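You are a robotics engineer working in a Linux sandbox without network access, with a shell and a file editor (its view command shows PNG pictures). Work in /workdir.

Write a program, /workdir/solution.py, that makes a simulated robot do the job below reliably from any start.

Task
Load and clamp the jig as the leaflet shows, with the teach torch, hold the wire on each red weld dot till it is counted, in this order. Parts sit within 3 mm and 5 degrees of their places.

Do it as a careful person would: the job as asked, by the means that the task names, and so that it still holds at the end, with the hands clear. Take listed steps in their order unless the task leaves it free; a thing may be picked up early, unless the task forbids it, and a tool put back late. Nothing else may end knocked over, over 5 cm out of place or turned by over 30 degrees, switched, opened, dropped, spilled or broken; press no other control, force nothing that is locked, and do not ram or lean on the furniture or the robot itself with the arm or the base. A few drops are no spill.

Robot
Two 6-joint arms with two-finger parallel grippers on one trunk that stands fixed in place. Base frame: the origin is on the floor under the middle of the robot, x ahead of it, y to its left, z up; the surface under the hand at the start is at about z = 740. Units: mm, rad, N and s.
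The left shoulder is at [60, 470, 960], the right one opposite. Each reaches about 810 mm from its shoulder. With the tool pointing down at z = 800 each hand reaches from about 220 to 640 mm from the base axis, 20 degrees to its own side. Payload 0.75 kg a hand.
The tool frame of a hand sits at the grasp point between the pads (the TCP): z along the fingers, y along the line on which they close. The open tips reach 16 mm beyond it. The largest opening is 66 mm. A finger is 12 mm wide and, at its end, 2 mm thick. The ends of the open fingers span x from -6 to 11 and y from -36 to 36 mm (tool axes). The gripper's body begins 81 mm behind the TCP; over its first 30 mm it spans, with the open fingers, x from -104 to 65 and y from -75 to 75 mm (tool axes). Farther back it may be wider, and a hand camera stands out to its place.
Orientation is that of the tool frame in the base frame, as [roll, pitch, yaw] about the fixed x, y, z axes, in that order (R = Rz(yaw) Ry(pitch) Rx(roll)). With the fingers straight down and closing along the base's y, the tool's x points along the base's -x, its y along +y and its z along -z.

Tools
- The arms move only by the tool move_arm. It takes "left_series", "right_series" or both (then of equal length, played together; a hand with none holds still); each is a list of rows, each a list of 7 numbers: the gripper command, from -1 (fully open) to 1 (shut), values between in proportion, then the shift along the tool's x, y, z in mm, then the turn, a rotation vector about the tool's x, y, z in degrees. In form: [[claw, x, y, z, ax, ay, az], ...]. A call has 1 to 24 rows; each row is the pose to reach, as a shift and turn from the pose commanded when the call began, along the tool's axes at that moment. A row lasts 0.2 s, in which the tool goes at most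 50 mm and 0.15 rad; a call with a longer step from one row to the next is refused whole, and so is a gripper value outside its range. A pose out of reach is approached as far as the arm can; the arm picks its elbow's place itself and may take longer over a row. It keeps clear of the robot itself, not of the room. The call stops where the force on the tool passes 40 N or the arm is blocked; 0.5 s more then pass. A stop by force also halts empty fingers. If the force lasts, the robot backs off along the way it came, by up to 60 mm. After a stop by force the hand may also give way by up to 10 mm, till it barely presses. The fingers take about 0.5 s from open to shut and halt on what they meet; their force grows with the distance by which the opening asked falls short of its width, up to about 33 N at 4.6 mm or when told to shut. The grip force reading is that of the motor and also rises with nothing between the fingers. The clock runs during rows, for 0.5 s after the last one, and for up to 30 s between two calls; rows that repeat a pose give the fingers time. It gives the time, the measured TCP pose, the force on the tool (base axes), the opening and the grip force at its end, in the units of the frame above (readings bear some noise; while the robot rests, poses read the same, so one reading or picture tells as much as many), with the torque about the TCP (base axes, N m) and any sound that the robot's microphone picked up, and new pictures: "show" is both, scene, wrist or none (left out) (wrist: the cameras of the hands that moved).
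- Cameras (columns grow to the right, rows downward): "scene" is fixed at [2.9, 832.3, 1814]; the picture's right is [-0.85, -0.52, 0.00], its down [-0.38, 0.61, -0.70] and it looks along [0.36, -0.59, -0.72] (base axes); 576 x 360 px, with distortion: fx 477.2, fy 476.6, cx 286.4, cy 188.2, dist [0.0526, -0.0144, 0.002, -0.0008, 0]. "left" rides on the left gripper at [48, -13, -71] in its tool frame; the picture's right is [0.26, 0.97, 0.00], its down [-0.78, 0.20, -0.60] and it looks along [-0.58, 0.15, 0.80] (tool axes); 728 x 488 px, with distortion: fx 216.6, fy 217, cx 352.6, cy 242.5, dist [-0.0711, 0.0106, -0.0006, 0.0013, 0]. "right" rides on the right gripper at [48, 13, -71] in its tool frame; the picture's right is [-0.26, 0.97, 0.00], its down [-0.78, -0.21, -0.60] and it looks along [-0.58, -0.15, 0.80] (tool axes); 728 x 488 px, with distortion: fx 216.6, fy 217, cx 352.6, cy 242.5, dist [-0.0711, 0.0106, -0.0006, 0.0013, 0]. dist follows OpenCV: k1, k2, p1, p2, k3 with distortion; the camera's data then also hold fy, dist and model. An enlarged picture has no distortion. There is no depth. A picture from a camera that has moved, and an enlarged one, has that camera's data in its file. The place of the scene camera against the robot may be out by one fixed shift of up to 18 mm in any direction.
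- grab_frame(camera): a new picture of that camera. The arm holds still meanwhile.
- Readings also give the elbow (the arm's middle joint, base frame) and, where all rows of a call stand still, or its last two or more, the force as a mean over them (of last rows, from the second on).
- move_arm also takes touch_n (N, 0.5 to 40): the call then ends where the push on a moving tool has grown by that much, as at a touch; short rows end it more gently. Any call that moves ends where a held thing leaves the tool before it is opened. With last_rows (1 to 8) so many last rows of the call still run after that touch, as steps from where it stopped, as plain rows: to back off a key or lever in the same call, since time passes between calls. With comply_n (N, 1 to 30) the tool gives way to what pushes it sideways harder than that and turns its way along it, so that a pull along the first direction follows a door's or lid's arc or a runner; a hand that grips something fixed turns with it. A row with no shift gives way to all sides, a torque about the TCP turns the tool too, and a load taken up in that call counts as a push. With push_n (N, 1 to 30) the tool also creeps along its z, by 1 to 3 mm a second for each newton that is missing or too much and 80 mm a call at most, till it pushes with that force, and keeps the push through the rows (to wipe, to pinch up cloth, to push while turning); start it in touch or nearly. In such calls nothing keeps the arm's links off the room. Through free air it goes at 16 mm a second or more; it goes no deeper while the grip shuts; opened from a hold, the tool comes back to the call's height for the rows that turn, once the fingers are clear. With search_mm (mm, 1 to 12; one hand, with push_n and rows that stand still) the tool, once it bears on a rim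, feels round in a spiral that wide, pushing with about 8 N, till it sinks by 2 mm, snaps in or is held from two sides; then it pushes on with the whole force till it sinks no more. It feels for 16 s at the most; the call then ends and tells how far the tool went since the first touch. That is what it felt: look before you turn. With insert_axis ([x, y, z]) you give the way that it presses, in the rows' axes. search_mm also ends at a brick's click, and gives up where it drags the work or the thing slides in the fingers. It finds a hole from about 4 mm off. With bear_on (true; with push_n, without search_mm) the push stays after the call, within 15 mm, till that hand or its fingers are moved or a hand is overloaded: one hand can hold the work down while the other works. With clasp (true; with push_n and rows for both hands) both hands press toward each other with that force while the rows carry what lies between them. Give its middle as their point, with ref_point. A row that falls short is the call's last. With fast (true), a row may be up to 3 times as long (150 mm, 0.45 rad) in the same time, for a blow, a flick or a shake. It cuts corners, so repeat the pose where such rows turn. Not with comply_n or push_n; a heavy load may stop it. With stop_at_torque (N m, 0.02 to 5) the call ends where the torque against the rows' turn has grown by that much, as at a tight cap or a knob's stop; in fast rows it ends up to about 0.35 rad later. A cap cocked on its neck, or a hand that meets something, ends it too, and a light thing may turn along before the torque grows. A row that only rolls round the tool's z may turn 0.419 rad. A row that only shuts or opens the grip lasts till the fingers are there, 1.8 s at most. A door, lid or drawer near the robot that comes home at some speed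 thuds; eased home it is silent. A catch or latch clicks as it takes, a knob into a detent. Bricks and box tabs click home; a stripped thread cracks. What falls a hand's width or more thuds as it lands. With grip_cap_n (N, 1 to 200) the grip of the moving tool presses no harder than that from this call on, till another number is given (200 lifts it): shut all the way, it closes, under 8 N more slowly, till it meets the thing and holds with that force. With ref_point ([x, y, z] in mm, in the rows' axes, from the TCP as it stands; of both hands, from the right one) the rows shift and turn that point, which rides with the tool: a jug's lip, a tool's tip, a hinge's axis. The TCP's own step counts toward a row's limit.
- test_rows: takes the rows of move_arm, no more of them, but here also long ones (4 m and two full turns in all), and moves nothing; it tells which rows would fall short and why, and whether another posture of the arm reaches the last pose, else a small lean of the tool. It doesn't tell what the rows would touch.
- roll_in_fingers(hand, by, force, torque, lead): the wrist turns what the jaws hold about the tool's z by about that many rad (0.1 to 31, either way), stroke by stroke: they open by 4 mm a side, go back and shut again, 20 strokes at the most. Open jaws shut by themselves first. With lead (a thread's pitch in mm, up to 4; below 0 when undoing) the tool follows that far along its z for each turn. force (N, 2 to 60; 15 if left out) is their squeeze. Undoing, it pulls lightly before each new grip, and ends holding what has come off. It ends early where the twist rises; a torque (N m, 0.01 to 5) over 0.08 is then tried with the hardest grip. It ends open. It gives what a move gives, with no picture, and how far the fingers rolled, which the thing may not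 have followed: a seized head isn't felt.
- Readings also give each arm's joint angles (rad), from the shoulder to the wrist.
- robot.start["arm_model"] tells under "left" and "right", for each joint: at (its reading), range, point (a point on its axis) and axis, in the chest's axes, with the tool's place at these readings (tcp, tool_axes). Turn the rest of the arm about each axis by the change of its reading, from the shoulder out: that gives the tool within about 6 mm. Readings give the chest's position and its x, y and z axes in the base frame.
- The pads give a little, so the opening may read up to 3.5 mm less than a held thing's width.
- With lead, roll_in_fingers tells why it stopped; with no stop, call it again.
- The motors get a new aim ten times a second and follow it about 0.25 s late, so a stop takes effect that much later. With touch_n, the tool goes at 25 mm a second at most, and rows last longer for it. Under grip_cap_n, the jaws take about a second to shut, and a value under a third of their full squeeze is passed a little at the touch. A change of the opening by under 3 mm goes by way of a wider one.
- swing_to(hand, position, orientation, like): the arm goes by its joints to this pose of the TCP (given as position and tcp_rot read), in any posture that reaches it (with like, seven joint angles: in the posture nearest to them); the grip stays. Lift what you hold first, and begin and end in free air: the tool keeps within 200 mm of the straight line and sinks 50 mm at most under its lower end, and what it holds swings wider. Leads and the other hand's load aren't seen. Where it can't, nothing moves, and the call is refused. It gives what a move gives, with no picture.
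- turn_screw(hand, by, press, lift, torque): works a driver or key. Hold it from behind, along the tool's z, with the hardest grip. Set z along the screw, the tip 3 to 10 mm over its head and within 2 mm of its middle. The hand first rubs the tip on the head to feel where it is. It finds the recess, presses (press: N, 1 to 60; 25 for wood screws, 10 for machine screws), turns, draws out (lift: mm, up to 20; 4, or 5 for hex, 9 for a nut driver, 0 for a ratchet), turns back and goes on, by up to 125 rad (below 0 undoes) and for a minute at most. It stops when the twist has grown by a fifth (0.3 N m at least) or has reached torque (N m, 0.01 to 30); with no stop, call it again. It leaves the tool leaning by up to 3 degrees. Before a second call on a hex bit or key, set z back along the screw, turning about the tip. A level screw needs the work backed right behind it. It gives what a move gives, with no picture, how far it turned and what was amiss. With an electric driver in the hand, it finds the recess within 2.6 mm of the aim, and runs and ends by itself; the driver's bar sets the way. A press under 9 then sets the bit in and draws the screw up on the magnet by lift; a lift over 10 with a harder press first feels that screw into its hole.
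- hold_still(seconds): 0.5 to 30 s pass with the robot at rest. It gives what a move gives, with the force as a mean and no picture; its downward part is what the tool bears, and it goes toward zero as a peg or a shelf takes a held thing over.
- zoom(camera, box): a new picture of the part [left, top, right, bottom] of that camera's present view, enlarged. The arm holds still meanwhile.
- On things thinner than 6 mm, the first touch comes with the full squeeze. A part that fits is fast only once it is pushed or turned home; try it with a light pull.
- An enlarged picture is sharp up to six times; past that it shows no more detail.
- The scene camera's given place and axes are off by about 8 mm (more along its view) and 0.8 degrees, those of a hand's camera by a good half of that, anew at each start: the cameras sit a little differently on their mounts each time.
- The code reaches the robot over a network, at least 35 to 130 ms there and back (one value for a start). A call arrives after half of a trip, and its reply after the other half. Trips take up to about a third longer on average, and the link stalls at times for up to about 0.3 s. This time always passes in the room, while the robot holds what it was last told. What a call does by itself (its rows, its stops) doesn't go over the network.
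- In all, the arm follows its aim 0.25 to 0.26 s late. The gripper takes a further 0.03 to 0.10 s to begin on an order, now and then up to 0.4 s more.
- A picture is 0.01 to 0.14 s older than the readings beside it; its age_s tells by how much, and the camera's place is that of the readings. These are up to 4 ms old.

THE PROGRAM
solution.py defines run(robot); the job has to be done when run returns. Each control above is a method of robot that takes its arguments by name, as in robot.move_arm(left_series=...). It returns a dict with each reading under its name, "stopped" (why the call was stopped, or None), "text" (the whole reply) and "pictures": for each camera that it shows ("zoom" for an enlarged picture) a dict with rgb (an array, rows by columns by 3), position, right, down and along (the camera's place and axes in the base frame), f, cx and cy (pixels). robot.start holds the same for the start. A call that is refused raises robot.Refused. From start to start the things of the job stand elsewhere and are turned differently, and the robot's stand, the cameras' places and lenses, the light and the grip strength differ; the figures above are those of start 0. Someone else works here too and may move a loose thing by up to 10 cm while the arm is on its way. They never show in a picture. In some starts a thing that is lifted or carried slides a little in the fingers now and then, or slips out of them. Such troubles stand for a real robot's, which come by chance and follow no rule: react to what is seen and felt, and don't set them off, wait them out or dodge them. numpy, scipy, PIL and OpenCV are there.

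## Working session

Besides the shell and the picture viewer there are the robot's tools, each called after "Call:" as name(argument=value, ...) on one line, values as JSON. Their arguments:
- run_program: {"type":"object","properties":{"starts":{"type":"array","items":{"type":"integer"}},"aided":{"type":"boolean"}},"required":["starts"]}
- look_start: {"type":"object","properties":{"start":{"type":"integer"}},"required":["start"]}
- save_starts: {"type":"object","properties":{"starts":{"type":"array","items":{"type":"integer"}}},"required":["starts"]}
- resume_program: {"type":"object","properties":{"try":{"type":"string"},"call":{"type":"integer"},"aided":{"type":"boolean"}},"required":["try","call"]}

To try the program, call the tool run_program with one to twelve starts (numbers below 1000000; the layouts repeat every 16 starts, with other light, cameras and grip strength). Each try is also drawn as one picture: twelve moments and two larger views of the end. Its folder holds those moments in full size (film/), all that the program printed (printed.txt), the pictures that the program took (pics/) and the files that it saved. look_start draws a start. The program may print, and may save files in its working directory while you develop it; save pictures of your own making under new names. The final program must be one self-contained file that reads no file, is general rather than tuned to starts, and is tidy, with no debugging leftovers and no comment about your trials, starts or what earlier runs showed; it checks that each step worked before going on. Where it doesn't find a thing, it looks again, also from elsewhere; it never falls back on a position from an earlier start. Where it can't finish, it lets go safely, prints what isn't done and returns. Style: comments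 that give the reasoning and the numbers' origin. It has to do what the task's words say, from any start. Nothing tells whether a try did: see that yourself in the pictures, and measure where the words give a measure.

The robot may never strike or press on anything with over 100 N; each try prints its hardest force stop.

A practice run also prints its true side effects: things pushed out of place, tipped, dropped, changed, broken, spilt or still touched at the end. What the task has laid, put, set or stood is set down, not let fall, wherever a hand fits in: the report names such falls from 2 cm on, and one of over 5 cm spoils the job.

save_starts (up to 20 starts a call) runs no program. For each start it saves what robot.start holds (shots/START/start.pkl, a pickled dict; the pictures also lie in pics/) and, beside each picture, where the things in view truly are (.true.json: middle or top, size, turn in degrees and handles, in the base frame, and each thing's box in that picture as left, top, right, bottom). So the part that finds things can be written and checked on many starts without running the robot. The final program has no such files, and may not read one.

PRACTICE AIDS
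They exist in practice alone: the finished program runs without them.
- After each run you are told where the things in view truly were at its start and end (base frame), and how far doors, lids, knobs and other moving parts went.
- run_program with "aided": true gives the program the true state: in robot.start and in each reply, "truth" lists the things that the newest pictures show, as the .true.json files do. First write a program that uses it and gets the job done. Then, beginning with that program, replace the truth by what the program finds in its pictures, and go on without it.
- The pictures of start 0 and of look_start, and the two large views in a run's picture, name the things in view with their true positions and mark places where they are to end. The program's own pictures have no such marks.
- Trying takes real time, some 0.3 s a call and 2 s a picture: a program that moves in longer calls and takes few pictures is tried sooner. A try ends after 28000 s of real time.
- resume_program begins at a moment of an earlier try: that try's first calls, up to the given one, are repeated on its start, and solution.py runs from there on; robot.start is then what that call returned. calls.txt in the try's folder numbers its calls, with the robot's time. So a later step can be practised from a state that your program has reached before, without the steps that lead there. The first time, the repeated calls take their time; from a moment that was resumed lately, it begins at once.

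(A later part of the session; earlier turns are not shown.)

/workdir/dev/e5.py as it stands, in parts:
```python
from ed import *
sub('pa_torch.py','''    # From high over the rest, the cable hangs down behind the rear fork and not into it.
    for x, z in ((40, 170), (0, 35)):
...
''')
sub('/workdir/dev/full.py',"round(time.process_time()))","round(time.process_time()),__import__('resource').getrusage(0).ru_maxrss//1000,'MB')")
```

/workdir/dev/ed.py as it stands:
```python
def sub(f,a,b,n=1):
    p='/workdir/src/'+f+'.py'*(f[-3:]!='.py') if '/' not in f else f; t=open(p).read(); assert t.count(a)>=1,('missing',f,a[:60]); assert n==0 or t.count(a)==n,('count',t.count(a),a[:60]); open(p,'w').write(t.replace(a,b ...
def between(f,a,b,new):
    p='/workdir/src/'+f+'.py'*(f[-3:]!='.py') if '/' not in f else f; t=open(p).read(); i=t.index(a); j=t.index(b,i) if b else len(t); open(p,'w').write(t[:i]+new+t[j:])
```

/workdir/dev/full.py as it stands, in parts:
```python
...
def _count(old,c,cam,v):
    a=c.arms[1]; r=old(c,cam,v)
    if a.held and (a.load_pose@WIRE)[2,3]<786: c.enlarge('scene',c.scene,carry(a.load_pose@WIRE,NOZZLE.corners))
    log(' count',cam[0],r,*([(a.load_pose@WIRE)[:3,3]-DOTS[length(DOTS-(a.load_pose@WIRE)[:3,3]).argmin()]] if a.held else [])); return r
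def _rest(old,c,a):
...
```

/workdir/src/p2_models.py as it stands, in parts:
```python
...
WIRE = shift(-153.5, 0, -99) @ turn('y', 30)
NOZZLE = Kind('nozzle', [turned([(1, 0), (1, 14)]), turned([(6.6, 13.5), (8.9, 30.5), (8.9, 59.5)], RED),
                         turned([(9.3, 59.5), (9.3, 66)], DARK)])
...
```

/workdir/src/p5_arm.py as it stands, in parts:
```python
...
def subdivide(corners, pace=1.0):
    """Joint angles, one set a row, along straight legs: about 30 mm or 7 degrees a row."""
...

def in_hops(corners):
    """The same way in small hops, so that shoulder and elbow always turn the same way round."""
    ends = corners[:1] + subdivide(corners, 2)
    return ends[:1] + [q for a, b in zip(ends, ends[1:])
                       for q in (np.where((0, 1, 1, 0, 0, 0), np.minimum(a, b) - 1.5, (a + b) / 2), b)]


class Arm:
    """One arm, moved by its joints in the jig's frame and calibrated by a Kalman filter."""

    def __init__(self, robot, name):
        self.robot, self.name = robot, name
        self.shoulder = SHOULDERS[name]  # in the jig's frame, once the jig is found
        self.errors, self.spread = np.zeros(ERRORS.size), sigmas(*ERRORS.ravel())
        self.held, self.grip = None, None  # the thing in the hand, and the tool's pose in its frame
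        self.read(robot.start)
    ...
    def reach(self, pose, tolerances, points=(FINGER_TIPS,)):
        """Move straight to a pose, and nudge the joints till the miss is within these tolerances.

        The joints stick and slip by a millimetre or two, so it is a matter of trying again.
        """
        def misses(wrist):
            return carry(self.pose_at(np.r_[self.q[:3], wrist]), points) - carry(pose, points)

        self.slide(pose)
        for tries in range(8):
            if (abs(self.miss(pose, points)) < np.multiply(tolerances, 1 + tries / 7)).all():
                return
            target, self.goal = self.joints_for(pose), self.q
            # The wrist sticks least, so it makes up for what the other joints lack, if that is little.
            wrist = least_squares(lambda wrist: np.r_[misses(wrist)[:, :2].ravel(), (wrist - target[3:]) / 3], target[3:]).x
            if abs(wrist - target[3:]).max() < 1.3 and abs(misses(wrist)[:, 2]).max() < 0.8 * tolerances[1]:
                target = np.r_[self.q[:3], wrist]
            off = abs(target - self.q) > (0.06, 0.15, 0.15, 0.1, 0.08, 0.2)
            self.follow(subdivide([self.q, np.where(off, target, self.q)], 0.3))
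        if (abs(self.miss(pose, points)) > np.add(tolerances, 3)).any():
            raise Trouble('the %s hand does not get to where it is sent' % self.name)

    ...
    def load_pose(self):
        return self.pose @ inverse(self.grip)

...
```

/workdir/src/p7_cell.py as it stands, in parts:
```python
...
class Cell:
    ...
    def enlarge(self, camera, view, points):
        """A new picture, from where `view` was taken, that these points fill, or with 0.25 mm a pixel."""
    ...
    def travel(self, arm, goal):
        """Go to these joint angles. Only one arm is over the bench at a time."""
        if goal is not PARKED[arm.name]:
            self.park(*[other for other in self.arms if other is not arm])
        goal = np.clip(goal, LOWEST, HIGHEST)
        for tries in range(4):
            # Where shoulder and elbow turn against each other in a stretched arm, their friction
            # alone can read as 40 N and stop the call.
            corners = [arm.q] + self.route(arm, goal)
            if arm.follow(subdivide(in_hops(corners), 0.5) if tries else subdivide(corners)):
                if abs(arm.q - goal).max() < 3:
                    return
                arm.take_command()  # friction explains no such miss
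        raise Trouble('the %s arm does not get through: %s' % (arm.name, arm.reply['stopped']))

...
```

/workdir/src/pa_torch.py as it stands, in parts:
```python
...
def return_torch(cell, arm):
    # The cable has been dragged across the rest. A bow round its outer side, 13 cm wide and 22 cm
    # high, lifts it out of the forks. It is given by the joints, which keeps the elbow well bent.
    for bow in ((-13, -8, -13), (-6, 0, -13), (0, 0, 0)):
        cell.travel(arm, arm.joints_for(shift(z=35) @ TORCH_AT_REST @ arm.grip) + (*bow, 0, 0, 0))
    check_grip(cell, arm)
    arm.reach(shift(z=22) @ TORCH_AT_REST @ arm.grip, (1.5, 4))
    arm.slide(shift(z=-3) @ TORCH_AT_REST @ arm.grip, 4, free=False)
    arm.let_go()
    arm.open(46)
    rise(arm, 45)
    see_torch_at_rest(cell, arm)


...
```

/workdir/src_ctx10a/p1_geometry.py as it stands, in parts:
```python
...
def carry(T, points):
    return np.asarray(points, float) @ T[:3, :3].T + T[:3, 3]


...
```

View /workdir/v/a.png

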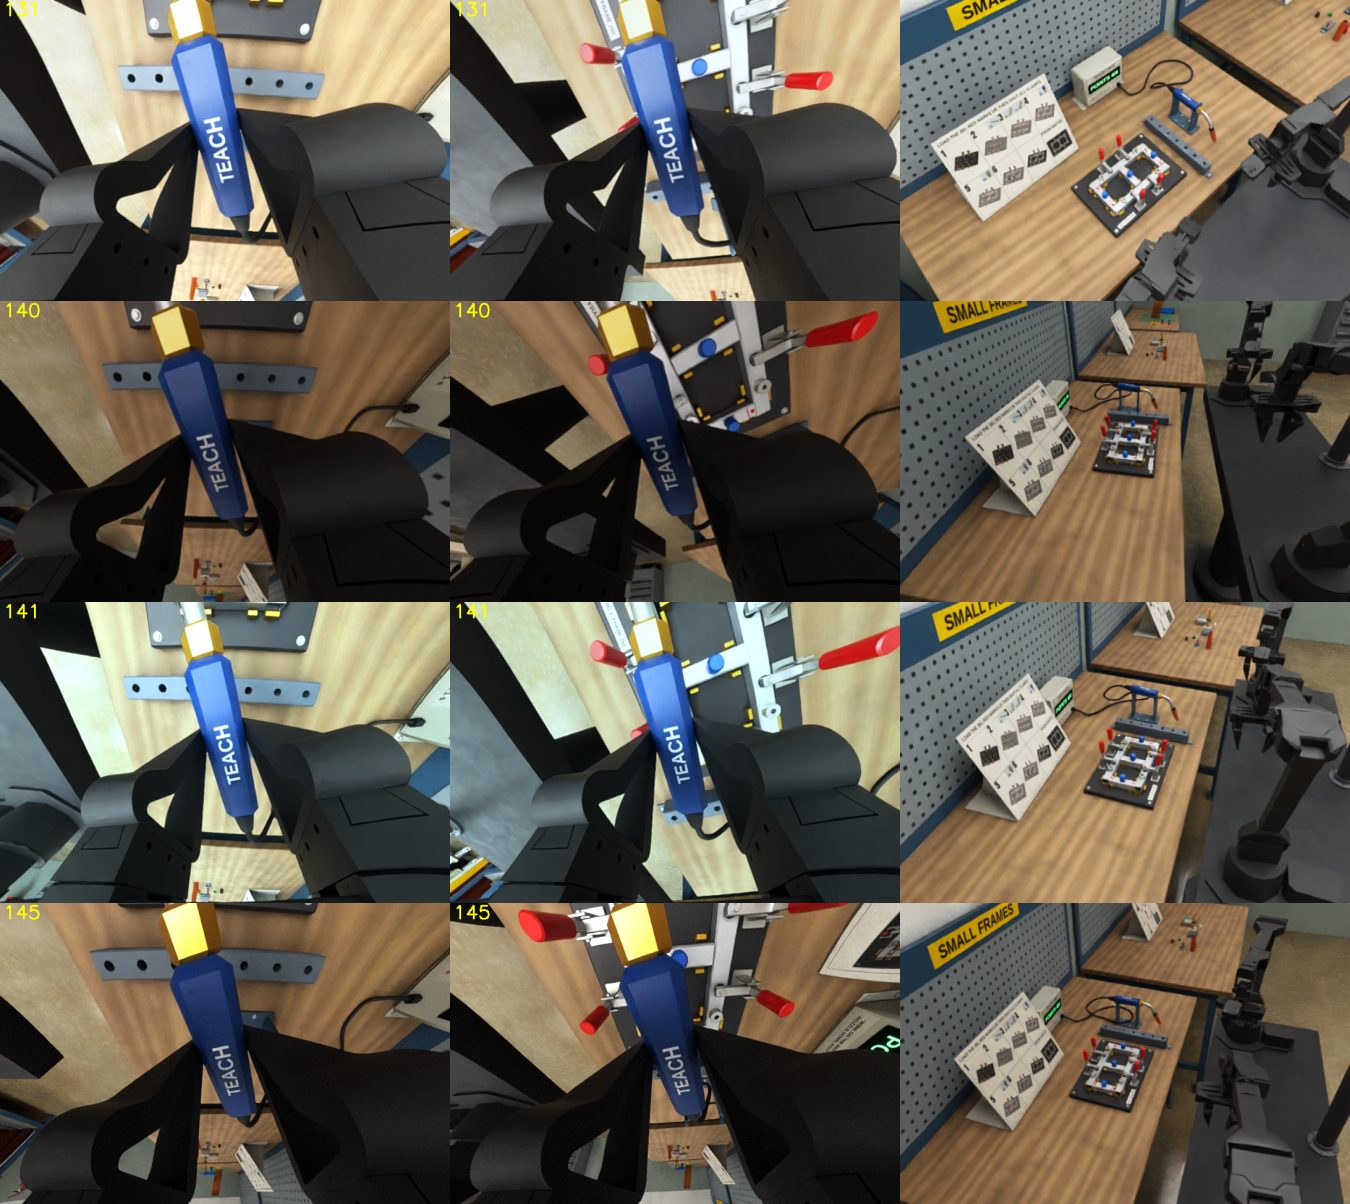

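```bash
cd /workdir/dev; export OMP_NUM_THREADS=1 OPENBLAS_NUM_THREADS=1; python - <<'E'
from ed import *
between('p5_arm','def in_hops(','class Arm:','''def in_hops(corners):
    """The same way in small hops, so that shoulder and elbow always turn alike, and turn back together."""
    both, hops = np.array([0, 1, 1, 0, 0, 0]), corners[:1]
    for end in subdivide(corners, 2):
        top = np.where(both, np.minimum(hops[-1], end) - 1.5, (hops[-1] + end) / 2)
        hops += [hops[-1] - 0.1 * both, top, top + 0.1 * both, end]
    return hops


''')
sub('p7_cell','for tries in range(4):\n            # Where shoulder','for tries in range(8):\n            # Where shoulder')
sub('pa_torch','13 cm wide and 22 cm','15 cm wide and 26 cm')
sub('pa_torch','((-13, -8, -13), (-6, 0, -13), (0, 0, 0))','((-15, -10, -15), (-7, 0, -15), (0, 0, 0))')
sub('/workdir/dev/full.py','''    if a.held and (a.load_pose@WIRE)[2,3]<786: c.enlarge('scene',c.scene,carry(a.load_pose@WIRE,NOZZLE.corners))
''','')
E
./build full; cat ../src/p1_geometry.py ../src/p3_vision.py
```

```text
"""Load and clamp the weld jig, then teach its four weld dots with the torch.

The leaflet's order is: two rails, three cross tubes (marked ones at the ends, marks up),
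three pins, four bushes, four clamps. The teach unit adds: wire on the dot, nozzle down, 1 s.

The arms' readings are degrees off, but the fits are half a millimetre. So all work is done in
the jig's frame: each hand picture is matched to a model of the jig, which calibrates the arm
as it goes, and each part is measured before it is gripped and again in the fingers.

Units are mm and degrees. A pose is a 4 x 4 matrix. The jig's frame has its origin on the floor
under the middle of the plate, x away from the robot, y along the rails.
"""
import copy
import itertools

import cv2
import numpy as np
from scipy.optimize import least_squares
from scipy.spatial import ConvexHull
from scipy.spatial.transform import Rotation


# ------------------------------------------------------------------ poses and solids

def shift(x=0.0, y=0.0, z=0.0):
    """A pose, or an array of poses for arrays of numbers; so with turn."""
    T = np.zeros(np.broadcast(x, y, z).shape + (4, 4)) + np.eye(4)
    T[..., 0, 3], T[..., 1, 3], T[..., 2, 3] = x, y, z
    return T


def turn(axis, degrees):
    i, j = {'x': (1, 2), 'y': (2, 0), 'z': (0, 1)}[axis]
    T = np.zeros(np.shape(degrees) + (4, 4)) + np.eye(4)
    T[..., i, i] = T[..., j, j] = np.cos(np.radians(degrees))
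    T[..., j, i] = np.sin(np.radians(degrees))
    T[..., i, j] = -T[..., j, i]
    return T


inverse = np.linalg.inv


def carry(T, points):
    return np.asarray(points, float) @ T[:3, :3].T + T[:3, 3]


def to_pose(step):
    """The pose of six numbers: a shift, then a rotation vector."""
    T = shift(*step[:3])
    T[:3, :3] = cv2.Rodrigues(np.radians(np.array(step[3:], float)))[0]
    return T


def to_step(T):
    return np.r_[T[:3, 3], Rotation.from_matrix(T[:3, :3]).as_rotvec(degrees=True)]


def length(v):
    return np.linalg.norm(v, axis=-1)


def unit(v):
    return v / (length(v)[..., None] + 1e-12)


def heading(v):
    return np.degrees(np.arctan2(v[..., 1], v[..., 0]))


def tilt(v):
    """The angle of a unit vector from straight up."""
    return np.degrees(np.arccos(np.clip(v[..., 2], -1, 1)))


def combinations(*values):
    """One array for each list of values, which together run through all their combinations."""
    return np.array(np.meshgrid(*values, indexing='ij'), float).reshape(len(values), -1)


# A tone weighs red, green and blue so that a material stands above what is around it.
# Bare metal mirrors its surroundings and has no tone: any change of colour may be its edge.
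METAL = (0, 0, 0)
BRASS = (0.6, 0.6, -1.2)
DARK = (-0.8, -0.5, -0.2)
BLUE = (-0.8, -0.3, 1.1)
RED = (0.9, -1.3, 0.3)
SLATE = (-1.0, -0.2, 0.7)
PALE = (-0.2, 0.3, 0.9)


class Solid:
    """A convex body: an obstacle, a thing that hides others and, given a tone, an outline.

    An outline is an array of samples along edges, each of five vectors: the point, the edge's
    direction, the normals of the two faces that meet there, and the tone.
    """

    def __init__(self, corners, tone=None, spacing=5.0):
        corners = np.array(corners, float)
        hull = ConvexHull(corners)
        self.planes = np.unique(hull.equations.round(5) + 0.0, axis=0)
        samples = []
        for i, k in itertools.product(range(len(hull.simplices)), range(3)):
            j = hull.neighbors[i, k]
            one, other = hull.equations[[i, j], :3]
            if i < j and one @ other < 0.9999:
                a, b = corners[np.delete(hull.simplices[i], k)]
                n = max(1, round(length(b - a) / spacing))
                samples += [(a + (b - a) * (s + 0.5) / n, unit(b - a), one, other, tone or METAL)
                            for s in range(n)]
        samples = np.array(samples, float)
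        self.outline = samples if tone else samples[:0]
        points = np.r_[corners, samples[:, 0]]
        self.points = points[np.unique(points // (0.8 * spacing), axis=0, return_index=True)[1]]
        self.low, self.high = corners.min(0), corners.max(0)

    def moved(self, T):
        new = copy.copy(self)
        new.points, new.planes = carry(T, self.points), self.planes @ inverse(T)
        new.low, new.high = new.points.min(0), new.points.max(0)
        if len(self.outline):
            new.outline = carry_outline(T, self.outline)
        return new

    def distance(self, points):
        """Signed; too small beside corners, which errs on the safe side."""
        return (points @ self.planes[:, :3].T + self.planes[:, 3]).max(-1)

    def hides(self, points, eye):
        """Which points lie behind the body. It is shrunk a little so as not to hide itself."""
        rate = (points - eye) @ self.planes[:, :3].T + 1e-9
        cross = -(self.planes @ (*eye, 1) + 0.25) / rate
        return np.where(rate < 0, cross, 0).max(1, initial=0) < np.where(rate > 0, cross, 1).min(1, initial=1)


def moved(solids, T):
    return [solid.moved(T) for solid in solids]


def bounds(solids):
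    return np.array([[solid.low, solid.high] for solid in solids]).reshape(-1, 2, 3).transpose(1, 0, 2)


def clearance(ones, others, enough=20.0):
    """The least gap between two sets of solids, or `enough` if it is wider."""
    lows, highs = bounds(others)
    for one in ones:
        for i in np.flatnonzero(np.maximum(lows - one.high, one.low - highs).max(1) < max(enough, 0)):
            enough = min(enough, one.distance(others[i].points).min(),
                         others[i].distance(one.points).min())
    return enough


def carry_outline(T, outline):
    out = outline.copy()
    out[:, :4] = outline[:, :4] @ T[:3, :3].T
    out[:, 0] += T[:3, 3]
    return out


def outline_of(solids, marks=()):
    return np.concatenate([solid.outline for solid in solids] + list(marks))


def box(xs, ys, zs, tone=None, spacing=5.0):
    return Solid(combinations(xs, ys, zs).T, tone, spacing)


def circle(n):
    angles = np.arange(n) * 2 * np.pi / n
    return np.c_[np.cos(angles), np.sin(angles), np.zeros(n)]


def turned(profile, tone=None):
    """A body of revolution about z, from (radius, z) pairs."""
    return Solid(np.concatenate([circle(20) * r + (0, 0, z) for r, z in profile]), tone, 2.5)


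def mark(points, outward, tone):
    """The outline of a patch in a level face. Both normals point up and a hair outward."""
    outward = points * 0 + outward
    up = outward * 0.01 + (0, 0, 1)
    return np.stack([points, np.cross((0, 0, 1), outward), up, up, points * 0 + tone], 1)


def ring(centre, radius, tone):
    outward = circle(max(16, int(3 * radius)))
    return mark(outward * radius + centre, outward, tone)


# ------------------------------------------------------------------ pictures

def sample(image, pixels):
    x, y = np.moveaxis(np.array(pixels, np.float32, ndmin=3), 2, 0)
    values = cv2.remap(image, x, y, cv2.INTER_LINEAR, borderMode=cv2.BORDER_REPLICATE)
    return values.reshape(pixels.shape[:-1] + image.shape[2:])


class View:
    """A picture, its camera's pose, and the solids of the hand that stand in its way."""

    def __init__(self, picture):
        self.rgb = np.asarray(picture['rgb'], np.float32)
        self.size = np.array(self.rgb.shape[1::-1])
        self.focal = np.array([picture['f'], picture.get('fy', picture['f'])])
        self.middle = np.array([picture['cx'], picture['cy']]) - 0.5  # given from the pixel's corner
        self.dist = np.array(picture.get('dist', np.zeros(5)), float)
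        self.pose = shift(*picture['position'])
        axes = np.array([picture['right'], picture['down'], picture['along']]).T
        self.pose[:3, :3] = Rotation.from_matrix(axes).as_matrix()
        self.hand, self.gradients = [], {}

    @property
    def eye(self):
        return self.pose[:3, 3]

    def project(self, points):
        seen = carry(inverse(self.pose), points)
        x, y = (np.clip(seen[..., k] / np.maximum(seen[..., 2], 1e-3), -9, 9) for k in (0, 1))
        k1, k2, p1, p2, k3 = self.dist
        r2 = x * x + y * y
        gain = 1 + r2 * (k1 + r2 * (k2 + r2 * k3))
        bent = np.stack([x * gain + 2 * p1 * x * y + p2 * (r2 + 2 * x * x),
                         y * gain + 2 * p2 * x * y + p1 * (r2 + 2 * y * y)], -1)
        return bent * self.focal + self.middle

    def rays(self, pixels):
        flat = ((np.array(pixels, float) - self.middle) / self.focal).reshape(-1, 1, 2)
        flat = cv2.undistortPointsIter(flat, np.eye(3), self.dist, None, None, (3, 40, 1e-7))
        return unit(np.c_[flat[:, 0], np.ones(len(flat))]) @ self.pose[:3, :3].T

    def on_level(self, pixels, z):
        rays = self.rays(pixels)
        return self.eye + rays * ((z - self.eye[2]) / np.minimum(rays[:, 2], -1e-3))[:, None]

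    def frames(self, points):
        pixels = self.project(points)
        return ((pixels > 3) & (pixels < self.size - 4)).all(-1)

    def shows(self, points, solids):
        shown, solids = self.frames(points), self.hand + solids
        lows, highs = bounds(solids)
        # Only a sight line through the sphere about a solid needs a closer look.
        offsets, radii = (lows + highs) / 2 - self.eye, length(highs - lows) / 2
        near = (offsets @ unit(points - self.eye).T) ** 2 > (length(offsets) ** 2 - radii ** 2)[:, None]
        for i in np.flatnonzero(near.any(1)):
            doubtful = shown & near[i]
            shown[doubtful] = ~solids[i].hides(points[doubtful], self.eye)
        return shown

    def contour(self, outline, solids):
        """The samples that this camera sees as a silhouette or as a ring, about 2 px apart."""
        sight = unit(self.eye - outline[:, 0])
        one, other = (outline[:, 2] * sight).sum(1), (outline[:, 3] * sight).sum(1)
        lit = (outline[:, 4] != PALE).any(1) | (outline[:, 2, 2] > 0.6)  # metal is pale only from above
        outline = outline[(one * other < 0) | ((one == other) & (one > 0.15) & lit)]
        outline = outline[self.shows(outline[:, 0], solids)]
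        cells = (self.project(outline[:, 0]) / 2).astype(int)
        return outline[np.unique(cells, axis=0, return_index=True)[1]]

    def linearise(self, contour, about):
        """Pixels, outward normals, and how the pixels move with a step of the frame `about`."""
        points = contour[:, 0]
        pixels = self.project(points)
        slope = np.stack([self.project(points + e * 0.01) - pixels for e in np.eye(3)], -1) * 100
        normals = unit(np.einsum('nij,nj->ni', slope, contour[:, 1]))[:, ::-1] * (1, -1)
        outward = np.einsum('nij,nj->ni', slope, contour[:, 2] + contour[:, 3])
        flat = (contour[:, 2] == contour[:, 3]).all(1)
        outward[flat] = np.einsum('nij,nj->ni', slope, np.cross(contour[:, 1], contour[:, 2]))[flat]
        normals *= np.sign((normals * outward).sum(1))[:, None]
        axes, arms = about[:3, :3].T, points - about[:3, 3]
        motion = [arms * 0 + a for a in axes] + [np.radians(np.cross(a, arms)) for a in axes]
        return pixels, normals, slope @ np.stack(motion, -1)

    def support(self, pixels, normals, tones, blur):
        """From -1 to 1: whether edges run as these normals say. Grain and clutter give 0 on average."""
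        if blur not in self.gradients:
            smooth = cv2.GaussianBlur(self.rgb, (0, 0), blur) * 1.25 * np.hypot(blur, 1)  # a step's height
            self.gradients[blur] = [cv2.Sobel(smooth.astype(np.float32), -1, k, 1 - k, ksize=1) for k in (1, 0)]
        right, down = (sample(gradient, pixels) for gradient in self.gradients[blur])
        (x, y), tones = np.float32(normals.T[..., None]), np.float32(tones)
        across = np.maximum(edge_strength(-right * x - down * y, tones), 0) ** 2
        along = edge_strength(right * y - down * x, tones) ** 2
        return (across - along) / (across + along + 14 ** 2)


def edge_strength(fall, tones):
    """How strongly a fall of colour, from inside to outside, speaks for an edge of these tones."""
    change = 1.2 * np.einsum('...i,...i', fall, fall) - 0.3 * fall.sum(-1) ** 2  # glints have no hue
    return np.where(tones.any(-1), np.einsum('...i,...i', fall, tones), np.sqrt(abs(change)))


class Match:
    """A fitted step, what the picture says of it, and how well the picture's edges support it."""

    def __init__(self, step=np.zeros(6), contour=np.zeros((0, 5, 3)), support=(), information=np.zeros((6, 6))):
        self.step, self.contour, self.support, self.information = step, contour, support, information
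        weights = sample_weights(contour)
        self.share = weights @ support / (weights.sum() + 1)
        # Even a wrong outline can be pushed about till a third of it is supported.
        self.evidence = np.sum(support - 0.4 * weights) if len(contour) else -np.inf


def sample_weights(contour):
    """Bare metal often mirrors its background so well that its edge does not show."""
    return np.where(contour[:, 4].any(1), 1, 0.4)


def search(view, contour, about, spread, trials):
    """The step of `about` that lays a contour best on edges: a grid over 3 sigma of `spread`."""
    stride = 1 + len(contour) // 110
    pixels, normals, motion = view.linearise(contour[::stride], about)
    root = np.linalg.cholesky(spread)
    _, sizes, ways = np.linalg.svd((motion @ root).reshape(-1, 6) / np.sqrt(len(pixels)), full_matrices=False)
    pitch = 1.25
    while np.prod(2 * np.round(3 * sizes / pitch) + 1) > trials:
        pitch *= 1.25
    counts = np.round(3 * sizes / pitch).astype(int)
    grid = combinations(*[np.arange(-n, n + 1) * 3 / max(n, 1) for n in counts]).T
    steps = grid @ ways @ root.T
    places = pixels + (steps @ motion.reshape(-1, 6).T).reshape(len(steps), -1, 2)
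    scores = view.support(places, normals, contour[::stride, 4], 0.6 * pitch).mean(1) - 0.004 * (grid ** 2).sum(1)
    return steps[scores.argmax()], pitch


def match(view, outline, own, others, about, spread, rough=False):
    """Fit an outline to the picture by a step of the frame `about`, of covariance `spread`.

    The solids `own` move with the outline, `others` stay; both may hide parts of it.
    """
    def contour_at(step):
        T = about @ to_pose(step) @ inverse(about)
        seen = view.contour(carry_outline(T, outline), moved(own, T) + others)
        return carry_outline(inverse(T), seen)

    contour = contour_at(np.zeros(6))
    if len(contour) < 8:
        return Match()
    step, pitch = search(view, contour, about, spread, 600 if rough else 4000)
    prior = np.linalg.inv(spread)
    for k, reach in enumerate([2 + 1.5 * pitch, 2 + pitch, 3, 2.5, 2, 2, 2][:4 if rough else 7]):
        if k in (0, 3) and not rough:
            contour = contour_at(step)
            if len(contour) < 8:
                return Match()
        frame = about @ to_pose(step)
        pixels, normals, motion = view.linearise(carry_outline(frame @ inverse(about), contour), frame)
        across = np.arange(-reach - 1, reach + 1.01, 0.25)
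        colours = sample(view.rgb, pixels[:, None] + across[:, None] * normals[:, None])
        strength = np.maximum(edge_strength(colours[:, :-6] - colours[:, 6:], contour[:, 4:]), 0)
        peak = (strength[:, 1:-1] >= strength[:, :-2]) & (strength[:, 1:-1] > strength[:, 2:])
        strength, across = strength[:, 1:-1], across[4:-4]
        best = (strength * peak * np.exp(-(across / reach) ** 2)).argmax(1)
        top = (strength * peak)[np.arange(len(best)), best]
        crest = np.maximum(strength - 0.75 * top[:, None], 1e-9) * (abs(across - across[best, None]) < 1.1)
        miss = crest @ across / crest.sum(1)
        # Grain is about 4 grey levels; a clear edge is good to 0.6 px; far misses are other things.
        weight = top ** 2 / (top ** 2 + 12 ** 2) / (1 + (miss / (0.3 * reach)) ** 2) ** 2 / 0.6 ** 2
        slope = np.einsum('ni,nij->nj', normals, motion)
        information = slope.T * weight @ slope
        change = np.linalg.solve(information + prior, slope.T * weight @ miss - prior @ step)
        step = to_step(to_pose(step) @ to_pose(change))
    # The models are true to 0.3 mm.
    slack = 0.3 * length(slope[:, :3])
    support = view.support(pixels + normals * np.clip(miss, -slack, slack)[:, None], normals, contour[:, 4], 0.75)
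    return Match(step, contour, support, information)


def blobs(mask, least):
    _, _, stats, centres = cv2.connectedComponentsWithStats(mask.astype(np.uint8))
    return centres[1:][stats[1:, cv2.CC_STAT_AREA] >= least]


def brass_blobs(view):
    """Brass lacks blue far more than the bench's wood does, and has more green than the red grips."""
    red, green, blue = np.moveaxis(view.rgb, 2, 0)
    return blobs(((green - blue) / (green + blue + 20) > 0.27) & (green > 0.55 * red), 5)


def from_above(view, z, xs, ys):
    """The picture laid on the level z: rows run along x, columns along y."""
    points = combinations(xs, ys, [z]).T
    return sample(view.rgb, view.project(points).reshape(len(xs), len(ys), 2)), points


def jig_guesses(view):
    """Places in the robot's frame at which the picture shows the stops' pattern, best first."""
    xs, ys = np.arange(100, 900, 2.0), np.arange(-700, 700, 2.0)
    _, green, blue = np.moveaxis(from_above(view, PLATE + 7, xs, ys)[0], 2, 0)
    pattern = np.zeros((101, 161), np.float32)
    for stop in STOPS:
        (i, j), (k, l) = np.round([stop.low[:2] / 2, stop.high[:2] / 2]).astype(int) + (50, 80)
        pattern[i:k + 1, j:l + 1] = 1
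    score = cv2.matchTemplate((green - blue) / (green + blue + 20),
                              cv2.GaussianBlur(pattern, (0, 0), 1.5), cv2.TM_CCOEFF_NORMED)
    return [shift(xs[i + 50], ys[j + 80]) for i, j in peaks(score, 15, 0.15)[:3]]


def peaks(score, apart, least):
    """The cells of a map's local maxima, highest first."""
    highest = cv2.dilate(score, np.ones((2 * apart + 1,) * 2, np.uint8))
    cells = np.argwhere((score == highest) & (score > least))
    return cells[np.argsort(-score[tuple(cells.T)])]


def align_with_stops(view):
    """Correct a camera's pose that is up to 20 degrees and some centimetres off.

    Any two blobs, laid on two stops that are as far apart, give a turn; the best turns are refined.
    """
    def axes(rays):
        middle, across = unit(rays[0] + rays[1]), unit(rays[0] - rays[1])
        return np.stack([middle, across, np.cross(middle, across)], -1)

    def misses(step, start):
        """From each stop to the nearest blob, levelling off at 6 mm since some stops are hidden."""
        sights = carry(inverse(start @ to_pose(step)), stops)
        gaps = seen[(sights @ seen.T).argmax(1)] * length(sights)[:, None] - sights
        return np.r_[(gaps / np.hypot(length(gaps), 6)[:, None]).ravel(), step[:3] / 50]

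    pixels = brass_blobs(view)
    if len(pixels) < 8:
        return False
    seen = view.rays(pixels) @ view.pose[:3, :3]
    stops = carry(inverse(view.pose), [stop.points.mean(0) for stop in STOPS])
    pairs = np.argwhere(seen @ unit(stops).T > np.cos(np.radians(28)))
    if len(set(pairs[:, 0])) < 8:
        return False
    drawn = pairs[np.random.default_rng(0).integers(len(pairs), size=(2, 80000))]
    a, b = seen[drawn[..., 0]], unit(stops)[drawn[..., 1]]
    alike = np.argsort(abs(length(a[0] - a[1]) - length(b[0] - b[1])) + 0.2 * length(a[0] - a[1] - b[0] + b[1])
                       > 0.2 * length(b[0] - b[1]) - 0.01, kind='stable')[:3000]
    turns = axes(b[:, alike]) @ axes(a[:, alike]).transpose(0, 2, 1)
    scores = [np.maximum((unit(stops) @ turned @ seen.T).max(1), np.cos(np.radians(2))).sum() for turned in turns]
    starts = [to_pose(np.r_[0, 0, 0, spin])
              for spin in Rotation.from_matrix(turns[np.argsort(scores)[-60::3]]).as_rotvec(degrees=True)]
    fit, start = min(((least_squares(misses, np.zeros(6), x_scale=[5] * 3 + [1] * 3, ftol=1e-4, args=[start]), start)
                      for start in starts), key=lambda pair: pair[0].cost)
    view.pose = view.pose @ start @ to_pose(fit.x)
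    return len(stops) - 2 * fit.cost > 7  # about the number of stops that are hit


def sigmas(*values):
    return np.diag(np.square(values, dtype=float))


def locate_camera(view, others, spread):
    """Fit a camera to the jig. Gives the match, its step now being the camera's own, or None."""
    before = view.pose
    for rough in (False, True):
        view.pose = before
        # A grid search is sure up to about a degree; beyond that the blobs come first.
        if align_with_stops(view) if rough else spread.diagonal()[3:].max() < 1:
            for _ in range(4):  # a fit is held back toward where it began, so a long step calls for another
                fit = match(view, JIG_OUTLINE, FIXED, others, view.pose,
                            sigmas(3, 3, 3, 0.6, 0.6, 0.4) if rough else spread)
                view.pose = view.pose @ inverse(to_pose(fit.step))
                if length(fit.step[:3]) < 2:
                    break
            if fit.share > 0.5 and len(fit.contour) > 70:
                fit.step = to_step(inverse(before) @ view.pose)
                return fit
    view.pose = before
    return None


def measure(view, kind, pose, others, about, spread, rough=False):
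    """Fit a thing that is thought to be at a pose. The match's `pose` is where it is seen."""
    fit = match(view, carry_outline(pose, kind.outline), moved(kind.solids, pose), others, about, spread, rough)
    fit.pose, fit.contour = about @ to_pose(fit.step) @ inverse(about) @ pose, carry_outline(inverse(pose), fit.contour)
    return fit
```

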